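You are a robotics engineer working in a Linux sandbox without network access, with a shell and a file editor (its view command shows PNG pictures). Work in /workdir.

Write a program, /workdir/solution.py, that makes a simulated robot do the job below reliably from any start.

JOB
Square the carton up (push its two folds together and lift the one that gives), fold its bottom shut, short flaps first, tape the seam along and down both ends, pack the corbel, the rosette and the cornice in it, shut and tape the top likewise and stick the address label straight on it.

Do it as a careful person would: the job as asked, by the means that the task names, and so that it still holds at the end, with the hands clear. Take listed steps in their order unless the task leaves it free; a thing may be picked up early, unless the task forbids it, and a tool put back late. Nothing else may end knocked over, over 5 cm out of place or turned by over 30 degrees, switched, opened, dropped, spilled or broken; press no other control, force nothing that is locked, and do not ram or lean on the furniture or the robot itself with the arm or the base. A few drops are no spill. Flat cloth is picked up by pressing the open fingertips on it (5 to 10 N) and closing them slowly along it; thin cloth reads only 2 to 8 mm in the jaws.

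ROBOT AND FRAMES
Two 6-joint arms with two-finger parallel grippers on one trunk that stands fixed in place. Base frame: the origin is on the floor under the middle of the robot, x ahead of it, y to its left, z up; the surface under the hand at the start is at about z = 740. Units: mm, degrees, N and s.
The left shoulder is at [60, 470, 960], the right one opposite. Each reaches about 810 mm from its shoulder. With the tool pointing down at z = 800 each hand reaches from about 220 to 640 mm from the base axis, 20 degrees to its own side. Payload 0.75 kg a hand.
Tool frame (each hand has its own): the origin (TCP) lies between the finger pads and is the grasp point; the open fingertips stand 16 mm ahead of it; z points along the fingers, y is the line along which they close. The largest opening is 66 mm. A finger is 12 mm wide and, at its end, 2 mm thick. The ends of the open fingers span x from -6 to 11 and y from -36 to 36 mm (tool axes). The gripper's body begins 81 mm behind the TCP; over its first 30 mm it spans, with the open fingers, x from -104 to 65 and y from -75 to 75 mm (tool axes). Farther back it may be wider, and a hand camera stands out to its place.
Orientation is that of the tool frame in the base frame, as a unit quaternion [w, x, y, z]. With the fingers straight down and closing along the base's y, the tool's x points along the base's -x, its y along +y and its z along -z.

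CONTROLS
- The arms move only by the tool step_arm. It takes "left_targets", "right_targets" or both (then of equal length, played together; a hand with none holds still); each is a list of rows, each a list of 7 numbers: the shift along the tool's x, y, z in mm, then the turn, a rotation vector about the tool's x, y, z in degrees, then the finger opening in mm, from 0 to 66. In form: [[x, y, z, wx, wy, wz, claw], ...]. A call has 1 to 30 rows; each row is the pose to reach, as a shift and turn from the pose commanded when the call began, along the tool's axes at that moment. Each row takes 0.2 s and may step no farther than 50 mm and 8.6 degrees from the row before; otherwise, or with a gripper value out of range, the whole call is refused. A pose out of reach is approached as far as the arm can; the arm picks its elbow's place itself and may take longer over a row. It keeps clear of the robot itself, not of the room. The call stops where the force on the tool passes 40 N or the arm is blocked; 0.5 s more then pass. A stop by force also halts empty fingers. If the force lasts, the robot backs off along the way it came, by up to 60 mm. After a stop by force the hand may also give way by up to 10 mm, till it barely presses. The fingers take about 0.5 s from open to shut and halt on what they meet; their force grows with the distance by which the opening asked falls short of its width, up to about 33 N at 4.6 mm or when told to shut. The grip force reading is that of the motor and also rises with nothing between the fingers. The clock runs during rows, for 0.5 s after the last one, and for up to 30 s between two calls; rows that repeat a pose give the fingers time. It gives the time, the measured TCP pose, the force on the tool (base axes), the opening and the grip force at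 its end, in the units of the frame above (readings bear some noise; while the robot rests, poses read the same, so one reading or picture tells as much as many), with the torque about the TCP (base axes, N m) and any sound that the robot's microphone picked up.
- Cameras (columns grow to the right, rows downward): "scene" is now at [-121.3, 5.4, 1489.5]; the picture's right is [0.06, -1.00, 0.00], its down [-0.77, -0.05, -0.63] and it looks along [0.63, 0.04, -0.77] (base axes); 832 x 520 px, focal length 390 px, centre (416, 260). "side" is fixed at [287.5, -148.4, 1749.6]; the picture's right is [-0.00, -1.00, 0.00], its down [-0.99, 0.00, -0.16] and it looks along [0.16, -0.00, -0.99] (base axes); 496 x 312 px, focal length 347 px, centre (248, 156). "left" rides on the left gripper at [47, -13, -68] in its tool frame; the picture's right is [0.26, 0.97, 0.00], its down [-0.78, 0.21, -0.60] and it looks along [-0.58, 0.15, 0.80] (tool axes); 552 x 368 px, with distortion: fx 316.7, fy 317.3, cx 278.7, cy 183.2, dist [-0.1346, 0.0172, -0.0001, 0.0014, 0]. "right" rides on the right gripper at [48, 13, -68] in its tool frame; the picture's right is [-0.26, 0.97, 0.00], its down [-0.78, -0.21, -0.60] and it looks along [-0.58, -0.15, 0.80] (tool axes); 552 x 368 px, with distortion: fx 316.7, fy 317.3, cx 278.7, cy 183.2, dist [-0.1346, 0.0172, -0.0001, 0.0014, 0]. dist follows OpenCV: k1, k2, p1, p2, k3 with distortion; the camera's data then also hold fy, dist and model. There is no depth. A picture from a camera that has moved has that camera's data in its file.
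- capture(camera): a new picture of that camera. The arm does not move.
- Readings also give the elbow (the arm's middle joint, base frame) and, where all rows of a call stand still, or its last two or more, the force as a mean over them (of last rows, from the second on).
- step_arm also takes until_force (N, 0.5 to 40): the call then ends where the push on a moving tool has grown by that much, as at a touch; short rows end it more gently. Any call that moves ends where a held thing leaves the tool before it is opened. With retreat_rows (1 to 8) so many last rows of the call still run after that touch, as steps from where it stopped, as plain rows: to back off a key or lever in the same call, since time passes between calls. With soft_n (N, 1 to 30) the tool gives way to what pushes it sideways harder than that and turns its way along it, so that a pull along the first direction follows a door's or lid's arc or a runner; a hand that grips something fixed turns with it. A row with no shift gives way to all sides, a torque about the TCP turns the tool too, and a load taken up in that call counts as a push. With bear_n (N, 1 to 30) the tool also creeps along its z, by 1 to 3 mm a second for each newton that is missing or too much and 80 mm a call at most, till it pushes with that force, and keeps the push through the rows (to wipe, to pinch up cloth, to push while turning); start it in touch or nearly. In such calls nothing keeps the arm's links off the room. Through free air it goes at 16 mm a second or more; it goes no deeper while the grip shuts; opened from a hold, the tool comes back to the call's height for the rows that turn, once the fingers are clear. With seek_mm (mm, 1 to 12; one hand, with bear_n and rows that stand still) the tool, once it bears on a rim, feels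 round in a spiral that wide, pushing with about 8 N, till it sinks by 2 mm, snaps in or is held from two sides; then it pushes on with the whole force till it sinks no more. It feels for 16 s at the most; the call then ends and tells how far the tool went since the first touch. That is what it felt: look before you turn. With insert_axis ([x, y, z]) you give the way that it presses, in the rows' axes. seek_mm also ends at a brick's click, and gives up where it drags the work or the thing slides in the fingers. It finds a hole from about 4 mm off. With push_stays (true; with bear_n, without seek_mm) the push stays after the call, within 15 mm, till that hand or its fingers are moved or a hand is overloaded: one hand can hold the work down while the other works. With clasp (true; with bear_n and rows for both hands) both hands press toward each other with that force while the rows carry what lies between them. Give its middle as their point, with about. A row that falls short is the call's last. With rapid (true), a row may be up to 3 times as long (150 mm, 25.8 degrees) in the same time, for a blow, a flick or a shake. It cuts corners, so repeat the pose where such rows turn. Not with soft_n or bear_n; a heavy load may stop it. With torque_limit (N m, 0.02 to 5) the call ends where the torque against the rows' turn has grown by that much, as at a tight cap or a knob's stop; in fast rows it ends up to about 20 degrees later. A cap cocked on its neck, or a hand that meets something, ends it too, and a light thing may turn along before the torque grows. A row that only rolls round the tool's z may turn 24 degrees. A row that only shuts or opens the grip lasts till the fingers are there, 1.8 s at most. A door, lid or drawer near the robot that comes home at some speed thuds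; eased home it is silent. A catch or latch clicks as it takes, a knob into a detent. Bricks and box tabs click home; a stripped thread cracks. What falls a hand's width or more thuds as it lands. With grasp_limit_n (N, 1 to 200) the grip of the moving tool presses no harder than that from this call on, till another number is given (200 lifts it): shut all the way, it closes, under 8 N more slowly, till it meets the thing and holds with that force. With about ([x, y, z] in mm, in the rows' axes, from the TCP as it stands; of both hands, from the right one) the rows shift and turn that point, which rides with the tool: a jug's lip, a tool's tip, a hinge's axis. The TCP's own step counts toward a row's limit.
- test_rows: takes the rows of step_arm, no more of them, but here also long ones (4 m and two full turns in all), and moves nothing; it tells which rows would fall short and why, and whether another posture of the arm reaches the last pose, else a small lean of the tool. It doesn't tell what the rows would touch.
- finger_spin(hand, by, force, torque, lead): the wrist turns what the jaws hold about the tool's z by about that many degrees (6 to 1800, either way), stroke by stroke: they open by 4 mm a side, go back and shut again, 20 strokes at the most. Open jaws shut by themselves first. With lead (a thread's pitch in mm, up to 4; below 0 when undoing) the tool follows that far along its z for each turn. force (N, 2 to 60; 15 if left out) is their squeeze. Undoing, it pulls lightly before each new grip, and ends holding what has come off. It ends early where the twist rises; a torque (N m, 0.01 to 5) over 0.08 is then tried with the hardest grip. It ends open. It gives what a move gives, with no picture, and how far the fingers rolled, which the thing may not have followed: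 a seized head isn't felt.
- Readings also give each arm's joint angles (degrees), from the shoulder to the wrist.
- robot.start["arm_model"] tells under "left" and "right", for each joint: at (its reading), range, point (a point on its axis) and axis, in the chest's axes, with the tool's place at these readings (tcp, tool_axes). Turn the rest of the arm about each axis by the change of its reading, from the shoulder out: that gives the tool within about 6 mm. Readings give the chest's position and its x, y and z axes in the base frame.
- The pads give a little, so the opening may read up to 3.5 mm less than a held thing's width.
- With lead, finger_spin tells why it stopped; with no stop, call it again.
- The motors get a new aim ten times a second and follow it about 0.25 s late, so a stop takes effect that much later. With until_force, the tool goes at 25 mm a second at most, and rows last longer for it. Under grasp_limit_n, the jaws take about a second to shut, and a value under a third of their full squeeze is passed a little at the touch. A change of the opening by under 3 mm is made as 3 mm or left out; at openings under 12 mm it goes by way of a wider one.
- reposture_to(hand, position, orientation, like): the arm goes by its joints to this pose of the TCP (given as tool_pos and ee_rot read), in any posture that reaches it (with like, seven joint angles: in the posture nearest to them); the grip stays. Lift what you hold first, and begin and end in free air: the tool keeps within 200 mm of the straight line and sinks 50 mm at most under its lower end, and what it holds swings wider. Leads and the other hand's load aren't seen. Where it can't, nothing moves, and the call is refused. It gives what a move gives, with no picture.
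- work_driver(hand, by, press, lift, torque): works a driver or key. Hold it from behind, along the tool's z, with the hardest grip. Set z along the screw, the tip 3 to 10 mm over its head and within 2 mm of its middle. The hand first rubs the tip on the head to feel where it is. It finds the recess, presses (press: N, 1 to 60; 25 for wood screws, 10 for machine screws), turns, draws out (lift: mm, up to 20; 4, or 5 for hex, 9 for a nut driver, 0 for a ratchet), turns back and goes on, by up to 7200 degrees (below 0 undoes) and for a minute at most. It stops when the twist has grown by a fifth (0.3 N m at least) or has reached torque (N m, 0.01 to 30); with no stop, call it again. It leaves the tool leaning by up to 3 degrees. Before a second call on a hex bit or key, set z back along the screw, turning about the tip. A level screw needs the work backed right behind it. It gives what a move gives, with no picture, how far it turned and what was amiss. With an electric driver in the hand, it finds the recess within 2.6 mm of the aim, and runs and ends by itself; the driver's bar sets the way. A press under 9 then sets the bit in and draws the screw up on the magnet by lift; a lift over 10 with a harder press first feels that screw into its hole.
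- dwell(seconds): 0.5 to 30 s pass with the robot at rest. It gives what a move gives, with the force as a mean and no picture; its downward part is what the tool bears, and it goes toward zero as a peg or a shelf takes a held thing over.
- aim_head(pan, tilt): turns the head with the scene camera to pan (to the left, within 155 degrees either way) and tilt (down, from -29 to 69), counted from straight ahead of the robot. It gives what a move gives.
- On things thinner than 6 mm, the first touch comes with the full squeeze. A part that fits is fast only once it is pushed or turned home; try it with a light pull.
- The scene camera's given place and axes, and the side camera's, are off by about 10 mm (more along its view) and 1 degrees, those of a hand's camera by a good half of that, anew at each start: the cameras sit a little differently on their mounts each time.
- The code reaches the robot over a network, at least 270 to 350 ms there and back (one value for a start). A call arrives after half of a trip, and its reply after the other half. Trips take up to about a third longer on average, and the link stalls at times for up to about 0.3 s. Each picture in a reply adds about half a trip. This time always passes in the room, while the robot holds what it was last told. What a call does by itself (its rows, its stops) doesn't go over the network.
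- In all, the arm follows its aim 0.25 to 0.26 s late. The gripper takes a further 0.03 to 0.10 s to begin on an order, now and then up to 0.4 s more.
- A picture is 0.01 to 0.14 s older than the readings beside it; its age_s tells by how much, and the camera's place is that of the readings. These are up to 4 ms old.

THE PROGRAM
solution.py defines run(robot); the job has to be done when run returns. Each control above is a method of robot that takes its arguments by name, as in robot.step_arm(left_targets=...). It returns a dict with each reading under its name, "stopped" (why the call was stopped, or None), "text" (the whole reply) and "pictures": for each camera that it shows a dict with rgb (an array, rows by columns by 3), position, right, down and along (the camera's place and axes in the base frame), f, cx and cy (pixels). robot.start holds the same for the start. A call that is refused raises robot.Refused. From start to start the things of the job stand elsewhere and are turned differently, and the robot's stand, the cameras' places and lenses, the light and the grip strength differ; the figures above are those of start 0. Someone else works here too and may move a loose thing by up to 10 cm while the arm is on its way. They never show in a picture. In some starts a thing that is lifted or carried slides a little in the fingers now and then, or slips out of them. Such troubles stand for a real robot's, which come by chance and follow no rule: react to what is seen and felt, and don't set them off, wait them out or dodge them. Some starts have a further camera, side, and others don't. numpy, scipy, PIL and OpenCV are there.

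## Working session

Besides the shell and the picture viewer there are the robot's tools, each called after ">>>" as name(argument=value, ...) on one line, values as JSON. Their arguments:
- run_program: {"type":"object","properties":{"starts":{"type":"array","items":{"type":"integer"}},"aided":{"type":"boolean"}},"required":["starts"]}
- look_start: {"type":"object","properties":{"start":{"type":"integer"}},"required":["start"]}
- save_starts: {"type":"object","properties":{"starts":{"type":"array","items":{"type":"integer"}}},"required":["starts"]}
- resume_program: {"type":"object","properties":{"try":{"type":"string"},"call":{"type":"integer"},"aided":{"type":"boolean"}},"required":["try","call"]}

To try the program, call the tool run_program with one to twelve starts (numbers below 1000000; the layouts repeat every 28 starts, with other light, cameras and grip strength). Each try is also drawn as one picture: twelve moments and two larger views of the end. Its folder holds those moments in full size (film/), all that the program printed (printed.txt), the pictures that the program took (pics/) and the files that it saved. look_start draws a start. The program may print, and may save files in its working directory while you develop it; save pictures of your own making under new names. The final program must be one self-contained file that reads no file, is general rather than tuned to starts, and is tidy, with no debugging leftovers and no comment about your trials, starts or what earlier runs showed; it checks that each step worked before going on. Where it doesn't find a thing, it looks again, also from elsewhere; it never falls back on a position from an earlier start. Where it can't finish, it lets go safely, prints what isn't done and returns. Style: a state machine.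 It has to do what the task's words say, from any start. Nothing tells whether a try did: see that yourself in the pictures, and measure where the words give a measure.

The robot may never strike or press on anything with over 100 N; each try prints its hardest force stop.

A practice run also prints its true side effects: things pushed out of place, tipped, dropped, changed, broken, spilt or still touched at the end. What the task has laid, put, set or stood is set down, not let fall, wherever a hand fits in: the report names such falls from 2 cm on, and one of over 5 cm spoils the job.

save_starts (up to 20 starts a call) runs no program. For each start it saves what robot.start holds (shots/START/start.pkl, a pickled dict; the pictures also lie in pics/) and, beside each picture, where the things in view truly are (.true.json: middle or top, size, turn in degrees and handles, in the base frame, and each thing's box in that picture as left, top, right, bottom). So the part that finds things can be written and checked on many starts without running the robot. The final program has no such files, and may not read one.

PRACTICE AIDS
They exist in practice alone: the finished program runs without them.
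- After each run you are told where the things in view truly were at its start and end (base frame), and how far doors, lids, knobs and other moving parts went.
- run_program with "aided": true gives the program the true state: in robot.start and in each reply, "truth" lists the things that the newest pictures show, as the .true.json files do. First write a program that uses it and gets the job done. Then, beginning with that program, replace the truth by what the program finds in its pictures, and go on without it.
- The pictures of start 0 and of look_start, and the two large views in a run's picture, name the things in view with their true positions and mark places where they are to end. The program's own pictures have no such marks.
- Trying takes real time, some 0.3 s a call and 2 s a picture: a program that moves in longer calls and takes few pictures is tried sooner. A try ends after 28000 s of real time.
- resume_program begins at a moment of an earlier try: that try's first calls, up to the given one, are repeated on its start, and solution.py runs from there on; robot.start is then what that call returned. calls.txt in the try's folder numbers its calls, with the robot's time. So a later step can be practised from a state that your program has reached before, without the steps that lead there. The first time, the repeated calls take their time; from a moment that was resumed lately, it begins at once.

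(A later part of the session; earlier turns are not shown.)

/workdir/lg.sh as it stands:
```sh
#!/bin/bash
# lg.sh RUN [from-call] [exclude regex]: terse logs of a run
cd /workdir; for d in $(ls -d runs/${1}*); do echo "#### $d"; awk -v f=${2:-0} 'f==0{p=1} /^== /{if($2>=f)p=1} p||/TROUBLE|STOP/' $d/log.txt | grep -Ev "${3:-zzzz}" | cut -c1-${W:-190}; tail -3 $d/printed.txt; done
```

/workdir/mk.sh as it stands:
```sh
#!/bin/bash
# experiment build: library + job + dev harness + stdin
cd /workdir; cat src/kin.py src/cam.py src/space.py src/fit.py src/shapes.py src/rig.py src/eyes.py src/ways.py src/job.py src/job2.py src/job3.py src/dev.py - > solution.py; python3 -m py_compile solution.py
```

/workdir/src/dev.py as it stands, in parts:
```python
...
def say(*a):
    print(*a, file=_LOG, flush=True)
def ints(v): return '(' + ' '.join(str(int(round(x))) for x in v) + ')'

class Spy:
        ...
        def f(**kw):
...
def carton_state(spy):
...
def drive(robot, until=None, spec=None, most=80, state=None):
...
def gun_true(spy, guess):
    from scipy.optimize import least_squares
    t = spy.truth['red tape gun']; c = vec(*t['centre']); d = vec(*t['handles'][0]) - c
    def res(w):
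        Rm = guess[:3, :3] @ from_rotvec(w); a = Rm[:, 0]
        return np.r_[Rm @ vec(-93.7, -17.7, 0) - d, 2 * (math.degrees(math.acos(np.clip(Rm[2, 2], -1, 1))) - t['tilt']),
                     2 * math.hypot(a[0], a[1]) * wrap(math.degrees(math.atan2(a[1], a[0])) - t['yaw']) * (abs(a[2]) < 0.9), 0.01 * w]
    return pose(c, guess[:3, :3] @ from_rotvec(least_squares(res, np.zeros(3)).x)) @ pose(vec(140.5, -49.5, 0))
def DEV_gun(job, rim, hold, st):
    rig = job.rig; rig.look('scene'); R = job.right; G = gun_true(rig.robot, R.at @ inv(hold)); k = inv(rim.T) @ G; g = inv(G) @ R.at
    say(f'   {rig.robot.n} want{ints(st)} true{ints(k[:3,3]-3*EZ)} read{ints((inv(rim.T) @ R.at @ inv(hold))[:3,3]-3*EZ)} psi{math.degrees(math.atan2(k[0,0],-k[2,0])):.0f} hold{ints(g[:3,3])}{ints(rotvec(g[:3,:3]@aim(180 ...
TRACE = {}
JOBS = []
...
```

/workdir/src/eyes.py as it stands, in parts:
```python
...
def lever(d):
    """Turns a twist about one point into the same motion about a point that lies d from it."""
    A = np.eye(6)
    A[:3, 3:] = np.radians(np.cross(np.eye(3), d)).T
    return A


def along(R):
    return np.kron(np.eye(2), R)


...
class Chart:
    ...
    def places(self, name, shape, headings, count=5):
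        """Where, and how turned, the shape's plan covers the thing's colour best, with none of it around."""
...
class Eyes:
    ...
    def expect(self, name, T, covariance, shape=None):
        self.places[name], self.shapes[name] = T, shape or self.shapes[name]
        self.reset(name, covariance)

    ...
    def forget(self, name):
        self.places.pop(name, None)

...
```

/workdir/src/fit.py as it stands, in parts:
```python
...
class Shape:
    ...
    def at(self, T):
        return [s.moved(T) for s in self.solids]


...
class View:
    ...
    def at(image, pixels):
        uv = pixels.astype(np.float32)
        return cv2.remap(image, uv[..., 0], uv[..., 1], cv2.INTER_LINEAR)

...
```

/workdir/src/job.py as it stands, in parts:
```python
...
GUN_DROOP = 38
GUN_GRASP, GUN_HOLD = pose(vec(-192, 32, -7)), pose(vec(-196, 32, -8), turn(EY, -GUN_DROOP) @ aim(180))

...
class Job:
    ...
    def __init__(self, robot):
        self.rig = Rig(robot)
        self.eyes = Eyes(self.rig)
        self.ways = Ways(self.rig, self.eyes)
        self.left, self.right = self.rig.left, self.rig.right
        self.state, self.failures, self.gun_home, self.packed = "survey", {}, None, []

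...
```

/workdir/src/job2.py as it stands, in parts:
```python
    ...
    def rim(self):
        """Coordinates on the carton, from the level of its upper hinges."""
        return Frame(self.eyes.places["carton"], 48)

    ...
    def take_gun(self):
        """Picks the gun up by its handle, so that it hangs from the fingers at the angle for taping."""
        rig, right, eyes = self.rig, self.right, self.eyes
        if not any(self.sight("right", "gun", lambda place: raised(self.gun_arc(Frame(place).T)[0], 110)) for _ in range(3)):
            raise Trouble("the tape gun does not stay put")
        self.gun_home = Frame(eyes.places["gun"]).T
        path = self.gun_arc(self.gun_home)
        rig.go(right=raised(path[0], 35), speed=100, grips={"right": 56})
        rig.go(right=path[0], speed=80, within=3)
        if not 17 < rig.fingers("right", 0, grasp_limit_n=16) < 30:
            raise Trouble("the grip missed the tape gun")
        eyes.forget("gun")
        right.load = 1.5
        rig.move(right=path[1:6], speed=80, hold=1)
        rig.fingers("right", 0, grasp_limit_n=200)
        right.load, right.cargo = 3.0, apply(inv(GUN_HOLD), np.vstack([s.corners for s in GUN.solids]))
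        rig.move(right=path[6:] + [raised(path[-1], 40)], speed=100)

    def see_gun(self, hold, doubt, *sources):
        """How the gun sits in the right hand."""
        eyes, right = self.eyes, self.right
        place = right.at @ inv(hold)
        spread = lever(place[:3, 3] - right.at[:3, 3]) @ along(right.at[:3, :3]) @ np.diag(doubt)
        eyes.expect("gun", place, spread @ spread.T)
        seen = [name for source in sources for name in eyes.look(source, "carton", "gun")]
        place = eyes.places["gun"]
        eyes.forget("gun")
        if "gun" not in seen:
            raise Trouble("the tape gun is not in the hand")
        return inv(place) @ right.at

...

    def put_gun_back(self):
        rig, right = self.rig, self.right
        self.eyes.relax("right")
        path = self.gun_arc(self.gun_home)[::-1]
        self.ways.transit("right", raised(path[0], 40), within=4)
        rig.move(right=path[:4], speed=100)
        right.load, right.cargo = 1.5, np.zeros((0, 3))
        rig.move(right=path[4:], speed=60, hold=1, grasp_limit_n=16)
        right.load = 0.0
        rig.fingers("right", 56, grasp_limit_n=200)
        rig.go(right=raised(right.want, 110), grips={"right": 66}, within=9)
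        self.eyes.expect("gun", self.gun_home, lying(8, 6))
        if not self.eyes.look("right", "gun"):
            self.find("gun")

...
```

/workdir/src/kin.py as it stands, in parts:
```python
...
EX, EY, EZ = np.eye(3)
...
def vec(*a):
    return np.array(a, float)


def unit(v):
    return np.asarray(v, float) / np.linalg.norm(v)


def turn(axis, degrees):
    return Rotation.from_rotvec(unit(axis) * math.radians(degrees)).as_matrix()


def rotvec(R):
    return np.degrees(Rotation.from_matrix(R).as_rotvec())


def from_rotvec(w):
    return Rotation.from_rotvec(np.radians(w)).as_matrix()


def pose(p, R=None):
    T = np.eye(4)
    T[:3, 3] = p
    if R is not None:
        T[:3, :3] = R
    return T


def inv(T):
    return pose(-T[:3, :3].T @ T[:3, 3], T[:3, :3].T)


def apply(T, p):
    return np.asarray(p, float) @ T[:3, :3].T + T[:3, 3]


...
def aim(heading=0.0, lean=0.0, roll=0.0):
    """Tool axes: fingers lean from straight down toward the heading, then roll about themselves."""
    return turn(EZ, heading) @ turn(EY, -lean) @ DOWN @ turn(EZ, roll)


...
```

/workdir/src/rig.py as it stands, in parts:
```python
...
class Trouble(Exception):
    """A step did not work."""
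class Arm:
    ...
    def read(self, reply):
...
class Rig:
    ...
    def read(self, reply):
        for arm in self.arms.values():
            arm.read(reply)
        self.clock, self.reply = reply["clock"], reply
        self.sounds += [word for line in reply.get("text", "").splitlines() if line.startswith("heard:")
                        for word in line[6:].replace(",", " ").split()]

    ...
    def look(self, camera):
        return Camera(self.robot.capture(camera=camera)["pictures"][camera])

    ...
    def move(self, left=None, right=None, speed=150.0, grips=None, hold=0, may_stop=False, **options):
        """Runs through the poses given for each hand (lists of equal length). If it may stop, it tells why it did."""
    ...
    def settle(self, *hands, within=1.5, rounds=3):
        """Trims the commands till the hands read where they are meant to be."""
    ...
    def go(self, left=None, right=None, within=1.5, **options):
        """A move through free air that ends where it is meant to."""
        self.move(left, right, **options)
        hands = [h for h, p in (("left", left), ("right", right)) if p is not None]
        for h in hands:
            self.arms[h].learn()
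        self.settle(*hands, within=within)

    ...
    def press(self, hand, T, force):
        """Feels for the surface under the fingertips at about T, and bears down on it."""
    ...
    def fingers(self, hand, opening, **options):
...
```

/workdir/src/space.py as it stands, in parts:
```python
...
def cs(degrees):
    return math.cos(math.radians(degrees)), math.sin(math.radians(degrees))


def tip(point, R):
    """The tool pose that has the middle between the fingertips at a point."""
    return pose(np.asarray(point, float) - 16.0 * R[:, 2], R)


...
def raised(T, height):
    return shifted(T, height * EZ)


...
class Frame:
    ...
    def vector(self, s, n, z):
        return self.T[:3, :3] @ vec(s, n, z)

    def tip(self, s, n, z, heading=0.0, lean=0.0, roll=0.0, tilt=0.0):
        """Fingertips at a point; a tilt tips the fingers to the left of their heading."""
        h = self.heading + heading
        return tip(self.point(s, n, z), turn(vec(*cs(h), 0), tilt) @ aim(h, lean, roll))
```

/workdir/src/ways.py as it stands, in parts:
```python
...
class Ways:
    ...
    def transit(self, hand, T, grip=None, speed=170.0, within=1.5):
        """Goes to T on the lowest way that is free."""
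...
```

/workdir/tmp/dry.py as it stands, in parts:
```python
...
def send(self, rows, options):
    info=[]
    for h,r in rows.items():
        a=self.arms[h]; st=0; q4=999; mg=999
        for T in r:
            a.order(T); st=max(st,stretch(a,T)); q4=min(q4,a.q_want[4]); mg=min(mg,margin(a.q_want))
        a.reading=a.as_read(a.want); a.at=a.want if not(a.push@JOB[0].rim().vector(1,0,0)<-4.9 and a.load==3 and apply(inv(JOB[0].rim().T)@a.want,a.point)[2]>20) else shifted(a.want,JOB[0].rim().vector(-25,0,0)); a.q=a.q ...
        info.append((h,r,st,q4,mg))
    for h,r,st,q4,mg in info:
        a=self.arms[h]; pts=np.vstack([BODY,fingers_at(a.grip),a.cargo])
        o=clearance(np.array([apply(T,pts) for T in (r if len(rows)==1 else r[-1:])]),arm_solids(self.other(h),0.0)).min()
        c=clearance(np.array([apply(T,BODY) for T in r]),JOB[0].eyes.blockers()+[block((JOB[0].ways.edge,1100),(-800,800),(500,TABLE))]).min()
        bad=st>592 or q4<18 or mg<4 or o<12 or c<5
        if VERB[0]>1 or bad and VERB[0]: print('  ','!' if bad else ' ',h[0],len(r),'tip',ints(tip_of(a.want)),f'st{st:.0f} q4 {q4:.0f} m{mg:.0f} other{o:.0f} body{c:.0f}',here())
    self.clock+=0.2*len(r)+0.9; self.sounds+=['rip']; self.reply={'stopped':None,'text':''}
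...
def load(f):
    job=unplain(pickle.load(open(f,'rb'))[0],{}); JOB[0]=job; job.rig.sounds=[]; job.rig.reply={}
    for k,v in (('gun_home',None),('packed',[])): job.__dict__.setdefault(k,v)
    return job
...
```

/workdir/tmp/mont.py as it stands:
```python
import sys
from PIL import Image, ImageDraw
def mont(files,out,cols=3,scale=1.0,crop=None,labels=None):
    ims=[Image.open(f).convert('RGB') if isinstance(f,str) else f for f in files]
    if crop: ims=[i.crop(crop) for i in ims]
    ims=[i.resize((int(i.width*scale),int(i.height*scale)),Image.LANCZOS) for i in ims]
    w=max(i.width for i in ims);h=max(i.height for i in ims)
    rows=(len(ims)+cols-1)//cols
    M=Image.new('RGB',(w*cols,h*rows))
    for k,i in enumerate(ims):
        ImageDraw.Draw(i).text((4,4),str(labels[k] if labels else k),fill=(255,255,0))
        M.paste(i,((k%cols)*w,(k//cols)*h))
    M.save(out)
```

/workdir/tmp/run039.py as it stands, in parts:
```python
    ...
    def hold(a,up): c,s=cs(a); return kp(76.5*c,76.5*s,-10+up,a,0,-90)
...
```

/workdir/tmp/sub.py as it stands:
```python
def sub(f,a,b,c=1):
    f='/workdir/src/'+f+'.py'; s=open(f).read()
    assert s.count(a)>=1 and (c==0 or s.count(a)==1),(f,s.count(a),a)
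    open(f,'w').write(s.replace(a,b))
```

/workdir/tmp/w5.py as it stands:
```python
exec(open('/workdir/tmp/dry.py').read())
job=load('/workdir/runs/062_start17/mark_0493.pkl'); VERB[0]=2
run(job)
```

View /workdir/tmp/m1.png

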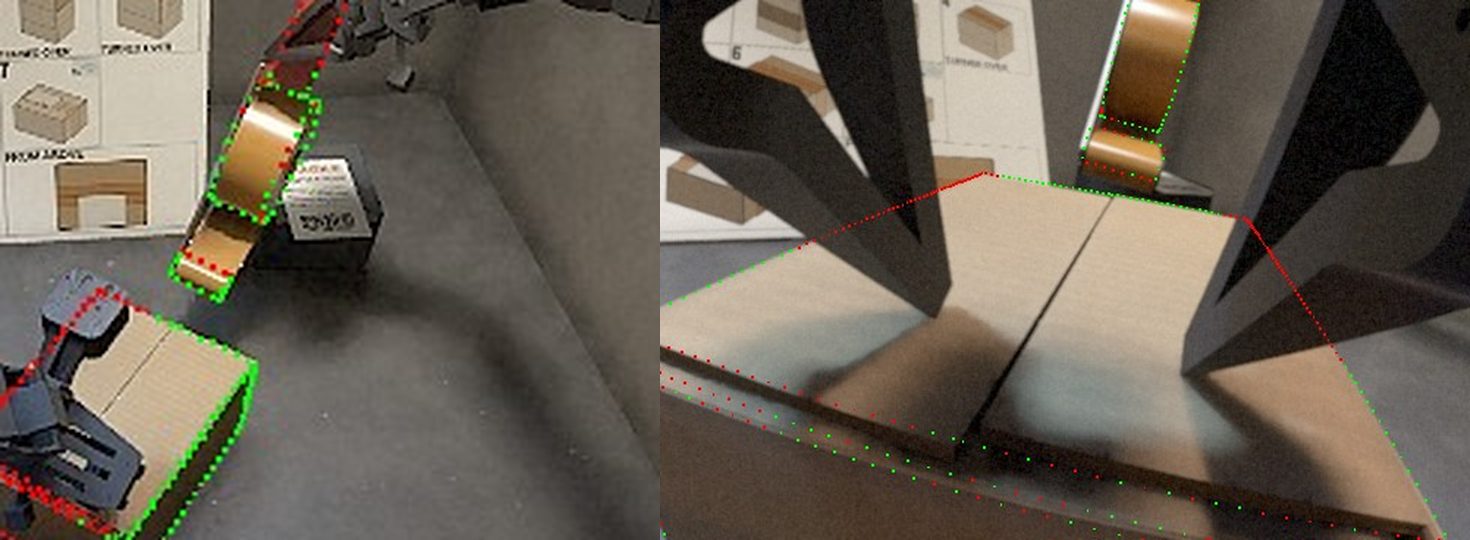

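```bash
cd /workdir && grep -h "want(\|==" runs/059*/log.txt | cut -c1-130; ls runs/059*/ov_* | tr '\n' ' '; python3 - <<'E'
from PIL import Image
import numpy as np,sys,glob
sys.path.insert(0,'tmp')
from mont import mont
fs=sorted(glob.glob('runs/059_start17/pics/*_scene.png'))
print(fs[-8:])
ims=[Image.fromarray((255*(np.array(Image.open(f).convert('RGB'))/255.)**0.7).astype(np.uint8)).crop((300,160,520,340)).resize((550,450),Image.LANCZOS) for f in fs[-4:]]
mont(ims,'tmp/m1.png',2,1.0,labels=[f[-13:] for f in fs[-4:]])
E
```

```text
   281 want(121 -40 -32) true(125 10 -43) read(118 -2 -38) psi-29 hold(-199 33 -14)(2 -46 -8) op22.1 ['rip'] c(427 -83 864) y141.0
   283 want(121 -10 -32) true(124 10 -14) read(115 -3 -9) psi-29 hold(-198 33 -14)(2 -47 -8) op22.1 [] c(427 -83 864) y141.0 
   285 want(121 -40 -32) true(126 11 -41) read(113 -3 -33) psi-27 hold(-199 34 -13)(3 -47 -10) op22.4 ['rip'] c(427 -83 864) y141.
   287 want(121 -10 -32) true(125 11 -15) read(113 -2 -7) psi-28 hold(-198 33 -14)(2 -47 -9) op22.4 ['rip'] c(427 -83 864) y141.0 
   289 want(121 10 -32) true(105 14 12) read(93 1 21) psi-30 hold(-199 33 -14)(2 -47 -9) op22.4 [] c(427 -83 864) y141.0 
   291 want(86 10 -28) true(89 12 13) read(82 1 17) psi-26 hold(-199 33 -15)(3 -47 -8) op22.1 [] c(427 -83 864) y141.0 
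   293 want(82 13 -24) true(80 -1 11) read(87 -7 5) psi-26 hold(-200 32 -14)(2 -44 -1) op21.8 ['rip'] c(427 -83 864) y141.0 
   295 want(45 13 -19) true(44 -6 12) read(53 -6 5) psi-21 hold(-200 32 -14)(5 -43 -2) op21.8 ['rip'] c(427 -83 864) y141.0 
   297 want(15 13 -15) true(14 3 11) read(21 -4 6) psi-17 hold(-200 31 -15)(0 -44 -1) op21.8 ['rip'] c(427 -83 864) y141.0 
   307 want(-90 13 35 5) true(-102 -9 11) read(-98 3 7) psi32 hold(-197 29 -13)(-1 -39 -3) op21.8 ['rip', 'rip', 'rip', 'rip'] c(4
   309 want(-125 13 48 5) true(-135 -8 13) read(-132 7 9) psi45 hold(-197 29 -13)(0 -38 -3) op21.8 [] c(431 -79 864) y141.0 
   311 want(-130 -5 56) true(-137 -9 6) read(-133 6 3) psi53 hold(-197 28 -14)(0 -38 -3) op21.8 [] c(431 -79 864) y141.0 
   313 want(-121 -5 56) true(-81 -11 14) read(-76 8 11) psi59 hold(-198 29 -14)(0 -37 -3) op21.8 [] c(431 -79 864) y141.0 
   315 want(-121 -35 56) true(-75 -10 11) read(-71 9 5) psi63 hold(-197 29 -13)(0 -37 -4) op21.8 ['rip'] c(431 -79 864) y141.0 
   318 want(-140 90 0) true(-139 -4 100) read(-135 3 97) psi-1 hold(-199 30 -14)(-2 -40 -2) op21.8 ['rip', 'snap'] c(431 -79 864) 
== 332 t688 turn_over
== 369 t767 splay
runs/059_start17/ov_0261_right.jpg runs/059_start17/ov_0274_scene.jpg runs/059_start17/ov_0275_left.jpg runs/059_start17/ov_0327_right.jpg runs/059_start17/ov_0331_scene.jpg runs/059_start17/ov_0336_left.jpg runs/059_start17/ov_0340_right.jpg runs/059_start17/ov_0350_scene.jpg runs/059_start17/ov_0368_scene.jpg ['runs/059_start17/pics/360_scene.png', 'runs/059_start17/pics/362_scene.png', 'runs/059_start17/pics/364_scene.png', 'runs/059_start17/pics/366_scene.png', 'runs/059_start17/pics/369_scene.png', 'runs/059_start17/pics/383_scene.png', 'runs/059_start17/pics/403_scene.png', 'runs/059_start17/pics/422_scene.png']
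```

View /workdir/tmp/m1.png

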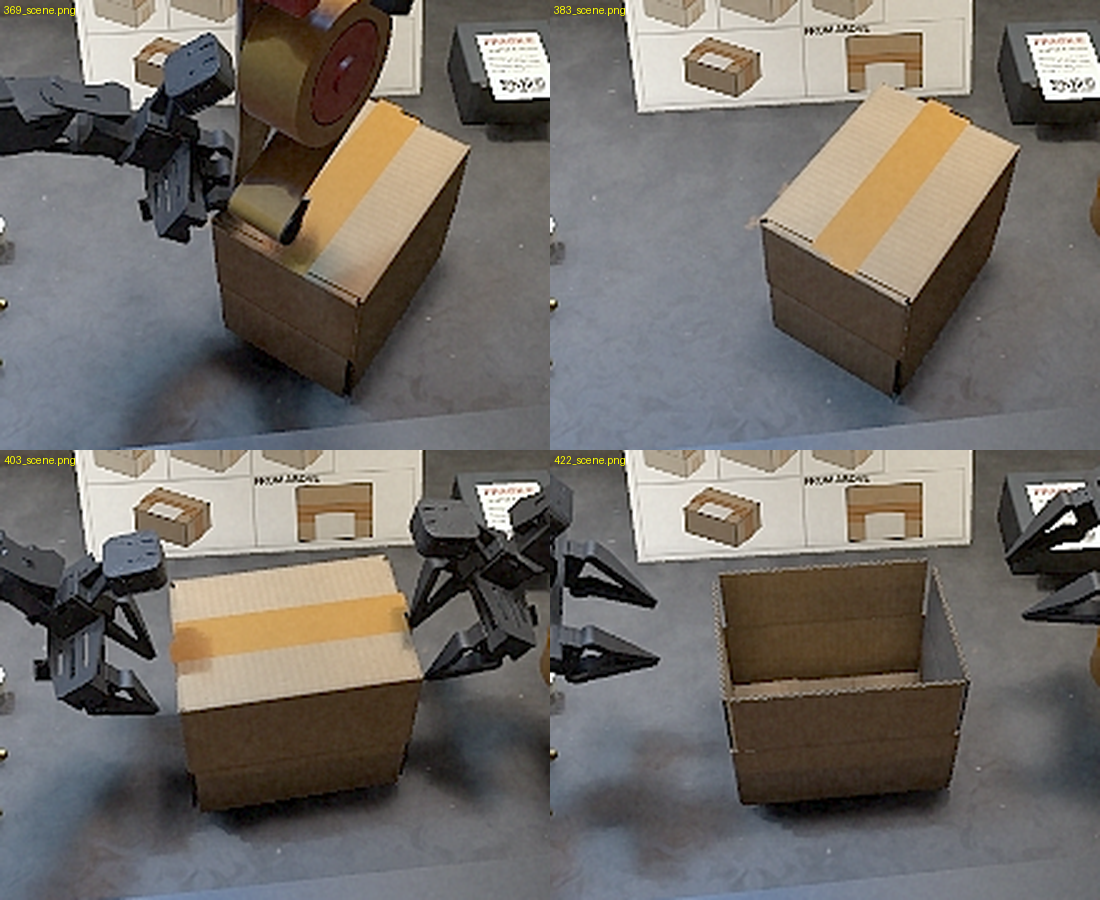

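```bash
cd /workdir && python3 - <<'E'
exec(open('tmp/sub.py').read())
s=open('src/job2.py').read()
a=s.index('    def see_gun'); b=s.index('    def put_gun_back')
s=s[:a]+'''    def see_gun(self, doubt, *sources):
        """Whether the gun shows in the right hand; it is then known better how it sits there."""
        eyes, right = self.eyes, self.right
        place = right.at @ inv(self.gun_hold)
        spread = lever(place[:3, 3] - right.at[:3, 3]) @ along(right.at[:3, :3]) @ np.diag(doubt * vec(1, 0.7, 1, 1.2, 1.4, 1.2))
        eyes.expect("gun", place, spread @ spread.T)
        seen = [name for source in sources for name in eyes.look(source, "carton", "gun")]
        self.gun_hold = inv(eyes.places["gun"]) @ right.at
        right.point = inv(self.gun_hold)[:3, 3]
        eyes.forget("gun")
        return "gun" in seen

    def tape(self):
        """Rolls the tape up the far end, along the seam and down the near end, and tears it off."""
        rig, left, right, give = self.rig, self.left, self.right, np.zeros(3)

        def gun(s, z, pitch):
            """The roller at a point over the seam, the gun pitched from straight down toward the far end."""
            c, k = cs(pitch)
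            return self.rim().T @ pose(vec(s, 0, 3 + z) - give, np.c_[(k, 0, -c), (c, 0, k), (0, -1, 0)]) @ self.gun_hold

        def roller():
            return apply(inv(self.rim().T) @ right.at, right.point) + give - 3 * EZ

        def roll(push, *stations, **options):
            right.push, rig.sounds = self.rim().vector(*push), []
            rig.move(right=[gun(*station) for station in stations], **options)
            DEV_gun(self, self.rim(), roller(), stations[-1])
            return rig.sounds

        def feel(push, station, way):
            """Bears on a face, which tells by how much the gun gives in the fingers."""
            roll(push, station, speed=40, hold=2)
            give[:] += np.clip((vec(station[0], 0, station[1]) - roller()) @ unit(push) / (way @ unit(push)), -20, 20) * way

        def lay(push, start, end):
            """Rolls along a face; where that pays no tape out, again and harder."""
            for more in (1.0, 1.35, 1.7):
                roll(more * vec(*push), start, speed=40, hold=1)
                if "rip" in roll(more * vec(*push), end, speed=40):
                    return
            raise Trouble("the tape does not stick")

        def watch(*sources):
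            before = roller()
            self.see_gun(2, *sources)
            give[:] = 0, 0, give[2] + before[2] - roller()[2]
        self.take_gun()
        self.ways.transit("right", gun(150, 22, -28), within=3)
        if not self.see_gun(4, "scene", "left"):
            raise Trouble("the tape gun is not in the hand")
        DEV_gun(self, self.rim(), roller(), (0,))
        rig.go(right=gun(140, -25, -30))
        feel((-4, 0, 0), (121, -27, -30), vec(1, 0, -0.7))
        lay((-6, 0, 0), (121, -27, -30), (121, -3, -30))
        for height in range(8, 41, 7):
            roll((-5, 0, 0), (121, height, -32), speed=40, hold=1)
            if roller()[0] < 103:
                break
        else:
            raise Trouble("the roller does not come over the edge")
        roll((0, 0, 0), (90, height, -28), speed=180)
        give[:] = 0
        feel((0, 0, -5), (82, 11, -24), EZ)
        lay((0, 0, -6), (80, 11, -24), (45, 11, -19))
        watch("scene", "left")
        roll((0, 0, -6), (15, 11, -15), speed=50)
        left.push = np.zeros(3)
        rig.move(self.rim().tip(-60, 0, 25, 0, 32), speed=60)
        rig.go([self.rim().tip(-60, 50, 25, 0, 32), self.rim().tip(-55, 52, 18, -50, 55)], grips={"left": 0})
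        rig.press("left", self.rim().tip(-55, 52, 4, -50, 55), 13)
        for station in ((-35, 11, 10), (-85, 11, 35)):
            roll((0, 0, -6), station, speed=50)
            watch("scene")
        roll((0, 0, -3), (-125, 11, 48), speed=40)
        for depth in (-20, -32):
            roll((0, 0, 0), (-138, 8, 52), (-138, depth, 56), speed=60)
            rig.settle("right", within=4, rounds=2)
            roll((5, 0, 0), (-121, depth, 56), speed=40, hold=1)
            if roller()[0] < -103:
                break
        else:
            raise Trouble("the roller does not come down the end")
        lay((10, 0, 0), (-121, depth, 56), (-121, depth - 24, 56))
        roll((10, 0, 0), (-121, -62, 56), speed=40)
        roll((0, 0, 0), (-135, -60, 45), (-170, 10, 20), (-140, 90, 0), speed=60)
        left.push, right.point = np.zeros(3), np.zeros(3)
        rig.move(raised(left.want, 60), speed=100)
        self.put_gun_back()

'''+s[b:]
open('src/job2.py','w').write(s)
sub('job2','''        right.load, right.cargo = 3.0,''','''        self.gun_hold, right.load, right.cargo = GUN_HOLD, 3.0,''')
sub('job','''GUN_GRASP, GUN_HOLD = pose(vec(-192, 32, -7)), pose(vec(-196, 32, -8), turn(EY, -GUN_DROOP) @ aim(180))''','''GUN_GRASP, GUN_HOLD = pose(vec(-192, 32, -7)), pose(vec(-198, 32, -12), from_rotvec(vec(1, -43, -3)) @ aim(180))''')
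sub('job','self.state, self.failures, self.gun_home, self.packed = "survey", {}, None, []','self.state, self.failures, self.packed = "survey", {}, []\n        self.gun_home = self.gun_hold = None')
s=open('src/dev.py').read()
a=s.index('def DEV_gun'); b=s.index('TRACE = {}')
s=s[:a]+'''def DEV_gun(job, rim, read, st):
    if not GUNLOG: return
    rig = job.rig; rig.look('scene'); R = job.right; hold = job.gun_hold; G = gun_true(rig.robot, R.at @ inv(hold)); k = inv(rim.T) @ G; g = inv(G) @ R.at
    say(f'   {rig.robot.n} want{ints(st)} true{ints(k[:3,3]-3*EZ)} read{ints(read)} psi{math.degrees(math.atan2(k[0,0],-k[2,0])):.0f} hold{ints(g[:3,3])}{ints(rotvec(g[:3,:3]@aim(180).T))} est{ints(rotvec(hold[:3,:3]@aim(180).T))}', ' '.join(rig.sounds), carton_state(rig.robot)[:22])
GUNLOG = []
'''+s[b:]
open('src/dev.py','w').write(s)
E
./mk.sh <<'E'
def run(robot):
    GUNLOG.append(1)
    job=drive(robot, until='take_label')
    job.rig.look('scene')
E
```

```text
(no output)
```

>>> resume_program(try="runs/068_start17", call=595, aided=true)

```text
start 17: the program ran to its end; ended at 1186 s after 42 calls; force stops 0; side effects: sample carton back top is still touched; sample carton front top is still touched; carton taper is still touched; picture: runs/069_start17/film.png
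truly, at the start (base frame, mm): carton middle [397.0, -106.0, 742.0], turned -80.0 degrees; corbel middle [592.0, 59.0, 765.0], turned -117.0 degrees; carton inside top [355.0, -113.0, 818.0], turned -80.0 degrees; rosette middle [294.0, 133.0, 751.0], turned -31.0 degrees; cornice middle [418.0, 132.0, 757.0], turned 150.0 degrees; address label middle [627.0, -389.0, 815.0], turned -93.0 degrees; carton back bottom flap middle [339.0, -269.0, 751.0], turned to 0.0 degrees (shut 90.0, open 0.0); carton back wall middle [424.0, -253.0, 751.0], turned to 178.0 degrees (shut 90.0, open 0.0); carton front bottom flap middle [312.0, -121.0, 742.0], turned to 0.0 degrees (shut 90.0, open 0.0); carton left bottom flap middle [310.0, -91.0, 748.0], turned to 0.0 degrees (shut 90.0, open 0.0); carton left wall middle [391.0, -76.0, 748.0], turned to 2.0 degrees (shut 90.0, open 0.0); carton back top flap middle [509.0, -238.0, 751.0], turned to 0.0 degrees (shut 90.0, open 0.0); carton front top flap middle [482.0, -90.0, 742.0], turned to 0.0 degrees (shut 90.0, open 0.0); carton left top flap middle [472.0, -61.0, 748.0], turned to 0.0 degrees (shut 90.0, open 0.0); brass wing nut middle [320.0, 228.0, 750.0], turned -90.0 degrees; red tape gun middle [404.0, -468.0, 769.0], turned 8.0 degrees
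truly, at the end (base frame, mm): carton middle [327.0, -197.0, 790.0], turned 140.0 degrees; corbel middle [416.0, -156.0, 772.0], turned 44.0 degrees; address label middle [627.0, -389.0, 815.0], turned -93.0 degrees; carton right top flap middle [322.0, -91.0, 829.0], turned to 98.1 degrees (shut 90.0, open 0.0); carton right wall middle [293.0, -68.0, 790.0], turned to 87.6 degrees (shut 90.0, open 0.0); carton front top flap middle [351.0, -168.0, 838.0], turned to 90.4 degrees (shut 90.0, open 0.0); carton back top flap middle [397.0, -106.0, 838.0], turned to 90.3 degrees (shut 90.0, open 0.0); red tape gun middle [464.0, -234.0, 955.0], turned 157.0 degrees; carton right bottom flap middle [323.0, -91.0, 745.0], turned to 89.8 degrees (shut 90.0, open 0.0); carton back wall middle [422.0, -77.0, 790.0], turned to 92.4 degrees (shut 90.0, open 0.0); carton left top flap middle [425.0, -183.0, 834.0], turned to 90.1 degrees (shut 90.0, open 0.0); carton left bottom flap middle [425.0, -183.0, 745.0], turned to 89.8 degrees (shut 90.0, open 0.0); carton left wall middle [456.0, -206.0, 790.0], turned to 87.6 degrees (shut 90.0, open 0.0); label feeder middle [653.0, -391.0, 777.0], turned -93.0 degrees; brass wing nut middle [320.0, 228.0, 750.0], turned -90.0 degrees; brass wing nut middle [390.0, 228.0, 750.0], turned -90.0 degrees
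truly, parts that move: carton back bottom flap turns from 90 (shut) to 0 (open) degrees: 0 at the start, 0 to 90.1 on the way, 90.1 at the end; carton back wall turns from 90 (shut) to 0 (open) degrees: 178 at the start, 92.4 to 178 on the way, 92.4 at the end; carton front bottom flap turns from 90 (shut) to 0 (open) degrees: 0 at the start, 0 to 0 on the way, 0 at the end; carton left bottom flap turns from 90 (shut) to 0 (open) degrees: 0 at the start, 0 to 89.8 on the way, 89.8 at the end; carton left wall turns from 90 (shut) to 0 (open) degrees: 2 at the start, 2 to 87.6 on the way, 87.6 at the end; carton back top flap turns from 90 (shut) to 0 (open) degrees: 0 at the start, -1.3 to 90.5 on the way, 90.3 at the end; carton front top flap turns from 90 (shut) to 0 (open) degrees: 0 at the start, 0 to 90.4 on the way, 90.4 at the end; carton left top flap turns from 90 (shut) to 0 (open) degrees: 0 at the start, 0 to 91.3 on the way, 90.1 at the end
```

```bash
cd /workdir && W=135 ./lg.sh 069 | sed 's/b\[[^]]*\]//; s/ t90 L=8.?\? / /'
```

```text
#### runs/069_start17
resumed /workdir/runs/068_start17/mark_0595.pkl
  598 r gun ok q0.68 n109 at(553 -472 769) h12 tw(1 4 0 0 0 0) err(1 -4 0) -1
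  609 s carton ok q0.85 n70 at(373 -135 792) h-41 tw(0 -1 0 0 0 0) err(-1 1 2) -1 c(327 -197 790) y140.0  t[90
  609 s gun ok q0.76 n54 at(485 -246 854) h141 tw(-3 -14 -13 -1 -3 5) err(3 3 -4) -2
  610 l carton ok q0.61 n78 at(376 -134 792) h-41 tw(5 6 -1 0 1 0) err(1 3 2) -1 c(327 -197 790) y140.0  t[90 
  610 l gun ok q0.57 n38 at(485 -247 853) h141 tw(-2 -4 -2 0 0 -1) err(6 2 -6) -2
   611 want(0) true(154 -22 15) read(157 -15 10) psi-26 hold(-202 35 -19)(8 -41 -8) est(5 -42 -8) rip snap c(327 -197 790) y140.0
   614 want(121 -27 -30) true(123 -5 -28) read(122 -2 -31) psi-29 hold(-200 35 -19)(6 -42 -9) est(5 -42 -8) rip c(327 -197 790) y140.0
   616 want(121 -27 -30) true(124 -6 -28) read(120 -2 -30) psi-29 hold(-200 36 -19)(7 -42 -10) est(5 -42 -8)  c(327 -197 790) y140.0
   618 want(121 -3 -30) true(117 -5 3) read(117 -1 -3) psi-31 hold(-200 37 -20)(7 -42 -9) est(5 -42 -8) rip c(327 -197 790) y140.0
   620 want(121 8 -32) true(94 0 15) read(92 2 13) psi-35 hold(-201 34 -19)(7 -42 -9) est(5 -42 -8)  c(327 -197 790) y140.0
   622 want(90 8 -28) true(91 -2 10) read(89 2 7) psi-28 hold(-201 35 -20)(7 -42 -9) est(5 -42 -8)  c(327 -197 790) y140.0
   624 want(82 11 -24) true(78 -14 10) read(86 -8 1) psi-26 hold(-201 34 -20)(5 -41 -5) est(5 -42 -8) rip c(327 -197 790) y140.0
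   626 want(80 11 -24) true(65 -20 10) read(85 -8 1) psi-31 hold(-202 33 -20)(5 -38 -1) est(5 -42 -8) rip c(327 -197 790) y140.0
   628 want(45 11 -19) true(26 -20 12) read(49 -7 2) psi-26 hold(-202 33 -20)(5 -38 0) est(5 -42 -8)  c(327 -197 790) y140.0
   630 want(80 11 -24) true(54 -22 10) read(75 -11 -1) psi-33 hold(-202 33 -21)(3 -38 0) est(5 -42 -8)  c(327 -197 790) y140.0
   632 want(45 11 -19) true(24 -26 11) read(49 -10 1) psi-27 hold(-202 34 -20)(5 -37 0) est(5 -42 -8)  c(327 -197 790) y140.0
   634 want(80 11 -24) true(48 -30 12) read(72 -12 -5) psi-35 hold(-202 33 -20)(3 -36 2) est(5 -42 -8)  c(327 -197 790) y140.0
   636 want(45 11 -19) true(23 -31 12) read(51 -10 -3) psi-28 hold(-202 32 -20)(1 -34 3) est(5 -42 -8)  c(327 -197 790) y140.0
TROUBLE Trouble('the tape does not stick') tape_top:1900 tape:1728 lay:1705
bias scene [  3.5  -4.9 -13.    0.   -0.2  -0.8] left [-1.2 -1.7  3.5  0.3 -2.5 -3.6] right [ 1.6  0.4  1.4 -0.9 -1.   4.8] cpu 3
```

```bash
cd /workdir && python3 - <<'E'
exec(open('tmp/sub.py').read())
sub('job2','rig, left, right, give = self.rig, self.left, self.right, np.zeros(3)','rig, left, right, give, lag = self.rig, self.left, self.right, np.zeros(3), np.zeros(3)')
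sub('job2','pose(vec(s, 0, 3 + z) - give, ','pose(vec(s, 0, 3 + z) - give - lag, ')
s=open('src/job2.py').read()
a=s.index('        def watch('); b=s.index('        self.take_gun()')
s=s[:a]+'''        def steer(*sources):
            """Looks where the roller is, to keep it on the seam."""
            before = roller()
            self.see_gun(2, *sources)
            give[:], lag[1] = (0, 0, give[2] + before[2] - roller()[2]), np.clip(lag[1] + 0.6 * before[1], -15, 15)
'''+s[b:]
a=s.index('        roll((0, 0, 0), (90, height'); b=s.index('        for depth in (-20')
s=s[:a]+'''        roll((0, 0, 0), (92, height, -28), speed=180)
        give[:] = 0
        roll((0, 0, 0), (92, 20, 0), speed=100)
        feel((0, 0, -4), (90, 11, 0), EZ)
        steer("scene", "left")
        lay((0, 0, -5), (85, 11, 0), (40, 11, -6))
        steer("scene", "left")
        left.push = np.zeros(3)
        rig.move(self.rim().tip(-60, 0, 25, 0, 32), speed=60)
        rig.go([self.rim().tip(-60, 50, 25, 0, 32), self.rim().tip(-55, 52, 18, -50, 55)], grips={"left": 0})
        rig.press("left", self.rim().tip(-55, 52, 4, -50, 55), 13)
        for s, pitch in ((0, 6), (-45, 12), (-90, 18)):
            roll((0, 0, -5), (s, 11, pitch), speed=50)
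            steer("scene")
        roll((0, 0, -3), (-122, 11, 40), speed=40)
        lag[:] = 0
'''+s[b:]
open('src/job2.py','w').write(s)
E
sed -i 's#^job=load.*#job=load("/workdir/runs/068_start17/mark_0595.pkl"); VERB[0]=2#' tmp/w5.py
python3 - <<'E'
s=open('/workdir/tmp/dry.py').read()
s=s.replace("a.point)[2]>20)","a.point)[2]>10)").replace("(('gun_home',None),","(('gun_home',None),('gun_hold',None),")
open('/workdir/tmp/dry.py','w').write(s)
E
python3 tmp/w5.py | grep "tape:" | cut -c1-100 | tail -n +6
./mk.sh <<'E'
def run(robot):
    GUNLOG.append(1)
    job=drive(robot, until='take_label')
    job.rig.look('scene')
E
```

```text
   ! r 11 tip (405 -471 971) st497 q4 63 m3 other173 body130 tape_top:1903 tape:1712 take_gun:1662
   ! r 22 tip (517 -404 1053) st535 q4 71 m3 other157 body180 tape_top:1903 tape:1713
     r 21 tip (590 -291 1015) st527 q4 35 m46 other149 body174 tape_top:1903 tape:1713
     r 2 tip (586 -288 964) st493 q4 60 m43 other176 body140 tape_top:1903 tape:1717
     r 5 tip (572 -276 962) st480 q4 58 m44 other159 body132 tape_top:1903 tape:1718
     r 2 tip (572 -276 962) st471 q4 58 m45 other159 body132 tape_top:1903 tape:1719
     r 3 tip (572 -276 986) st478 q4 59 m46 other161 body139 tape_top:1903 tape:1719
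     r 3 tip (576 -279 992) st485 q4 61 m46 other157 body150 tape_top:1903 tape:1721
     r 2 tip (546 -253 1001) st472 q4 56 m50 other138 body147 tape_top:1903 tape:1726
     r 7 tip (482 -198 1050) st451 q4 35 m56 other96 body159 tape_top:1903 tape:1728
     r 4 tip (481 -197 1041) st419 q4 33 m70 other97 body203 tape_top:1903 tape:1729
     r 2 tip (477 -194 1041) st414 q4 33 m71 other92 body203 tape_top:1903 tape:1731
     r 4 tip (458 -177 1036) st413 q4 33 m71 other72 body196 tape_top:1903 tape:1731
     l 2 tip (328 -96 865) st534 q4 44 m28 other68 body50 tape_top:1903 tape:1734
   ! l 12 tip (366 -60 858) st523 q4 16 m31 other82 body27 tape_top:1903 tape:1735
     l 1 tip (366 -60 844) st464 q4 32 m31 other146 body25 tape_top:1903 tape:1736
     l 2 tip (366 -60 844) st464 q4 32 m31 other146 body25 tape_top:1903 tape:1736
     r 9 tip (398 -125 1043) st405 q4 28 m69 other42 body197 tape_top:1903 tape:1738
     r 7 tip (349 -82 1043) st404 q4 30 m69 other18 body201 tape_top:1903 tape:1738
     r 7 tip (300 -40 1041) st424 q4 37 m68 other17 body195 tape_top:1903 tape:1738
     r 14 tip (224 26 1017) st481 q4 48 m49 other19 body160 tape_top:1903 tape:1740
     r 9 tip (181 63 954) st519 q4 73 m31 other21 body89 tape_top:1903 tape:1743
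     r 4 tip (194 52 954) st514 q4 80 m32 other29 body89 tape_top:1903 tape:1745
     r 2 tip (194 52 954) st506 q4 80 m33 other33 body89 tape_top:1903 tape:1750
     r 3 tip (194 52 930) st505 q4 79 m31 other33 body65 tape_top:1903 tape:1750
     r 3 tip (194 52 912) st502 q4 78 m29 other27 body47 tape_top:1903 tape:1751
     r 26 tip (307 -46 1120) st497 q4 47 m31 other19 body55 tape_top:1903 tape:1752
     l 3 tip (366 -60 904) st468 q4 32 m34 other73 body30 tape_top:1903 tape:1754
     r 22 tip (413 -183 1096) st507 q4 51 m47 other21 body297 tape_top:1903 tape:1755 put_gun_back:1
     r 21 tip (436 -351 1042) st516 q4 80 m25 other35 body261 tape_top:1903 tape:1755 put_gun_back:1
   ! r 21 tip (405 -471 971) st524 q4 102 m3 other126 body169 tape_top:1903 tape:1755 put_gun_back:1
   ! r 11 tip (413 -469 868) st490 q4 57 m3 other260 body123 tape_top:1903 tape:1755 put_gun_back:17
     r 16 tip (357 -482 746) st368 q4 30 m6 other279 body61 tape_top:1903 tape:1755 put_gun_back:176
     r 4 tip (357 -482 856) st320 q4 35 m8 other281 body61 tape_top:1903 tape:1755 put_gun_back:1767
```

>>> resume_program(try="runs/068_start17", call=595, aided=true)

```text
start 17: the program ran to its end; ended at 1224 s after 70 calls; force stops 0; side effects: sample carton back top is still touched; carton taper is still touched; picture: runs/070_start17/film.png
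truly, at the start (base frame, mm): carton middle [397.0, -106.0, 742.0], turned -80.0 degrees; corbel middle [592.0, 59.0, 765.0], turned -117.0 degrees; carton inside top [355.0, -113.0, 818.0], turned -80.0 degrees; rosette middle [294.0, 133.0, 751.0], turned -31.0 degrees; cornice middle [418.0, 132.0, 757.0], turned 150.0 degrees; address label middle [627.0, -389.0, 815.0], turned -93.0 degrees; carton back bottom flap middle [339.0, -269.0, 751.0], turned to 0.0 degrees (shut 90.0, open 0.0); carton back wall middle [424.0, -253.0, 751.0], turned to 178.0 degrees (shut 90.0, open 0.0); carton front bottom flap middle [312.0, -121.0, 742.0], turned to 0.0 degrees (shut 90.0, open 0.0); carton left bottom flap middle [310.0, -91.0, 748.0], turned to 0.0 degrees (shut 90.0, open 0.0); carton left wall middle [391.0, -76.0, 748.0], turned to 2.0 degrees (shut 90.0, open 0.0); carton back top flap middle [509.0, -238.0, 751.0], turned to 0.0 degrees (shut 90.0, open 0.0); carton front top flap middle [482.0, -90.0, 742.0], turned to 0.0 degrees (shut 90.0, open 0.0); carton left top flap middle [472.0, -61.0, 748.0], turned to 0.0 degrees (shut 90.0, open 0.0); brass wing nut middle [320.0, 228.0, 750.0], turned -90.0 degrees; red tape gun middle [404.0, -468.0, 769.0], turned 8.0 degrees
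truly, at the end (base frame, mm): carton middle [327.0, -197.0, 790.0], turned 140.0 degrees; address label middle [627.0, -389.0, 815.0], turned -93.0 degrees; carton right top flap middle [323.0, -91.0, 829.0], turned to 98.0 degrees (shut 90.0, open 0.0); carton back top flap middle [397.0, -105.0, 838.0], turned to 90.3 degrees (shut 90.0, open 0.0); red tape gun middle [224.0, 0.0, 933.0], turned -49.0 degrees; carton back wall middle [422.0, -76.0, 790.0], turned to 92.5 degrees (shut 90.0, open 0.0); carton right wall middle [293.0, -67.0, 790.0], turned to 87.5 degrees (shut 90.0, open 0.0); carton front top flap middle [352.0, -168.0, 838.0], turned to 90.1 degrees (shut 90.0, open 0.0); carton left top flap middle [425.0, -182.0, 834.0], turned to 90.0 degrees (shut 90.0, open 0.0); carton left wall middle [456.0, -206.0, 790.0], turned to 87.5 degrees (shut 90.0, open 0.0); brass wing nut middle [390.0, 228.0, 750.0], turned -90.0 degrees; brass wing nut middle [320.0, 228.0, 750.0], turned -90.0 degrees; push knob middle [475.0, 230.0, 763.0], turned -90.0 degrees; cheek block middle [310.0, 298.0, 760.0], turned -90.0 degrees; green pillar middle [405.0, 300.0, 789.0], turned -90.0 degrees; cheek block middle [310.0, 360.0, 760.0], turned -90.0 degrees
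truly, parts that move: carton back bottom flap turns from 90 (shut) to 0 (open) degrees: 0 at the start, 0 to 0 on the way, 0 at the end; carton back wall turns from 90 (shut) to 0 (open) degrees: 178 at the start, 92.4 to 178 on the way, 92.5 at the end; carton front bottom flap turns from 90 (shut) to 0 (open) degrees: 0 at the start, 0 to 0 on the way, 0 at the end; carton left bottom flap turns from 90 (shut) to 0 (open) degrees: 0 at the start, 0 to 0 on the way, 0 at the end; carton left wall turns from 90 (shut) to 0 (open) degrees: 2 at the start, 2 to 87.6 on the way, 87.5 at the end; carton back top flap turns from 90 (shut) to 0 (open) degrees: 0 at the start, 0 to 90.4 on the way, 90.3 at the end; carton front top flap turns from 90 (shut) to 0 (open) degrees: 0 at the start, 0 to 90.3 on the way, 90.1 at the end; carton left top flap turns from 90 (shut) to 0 (open) degrees: 0 at the start, 0 to 90 on the way, 90 at the end
```

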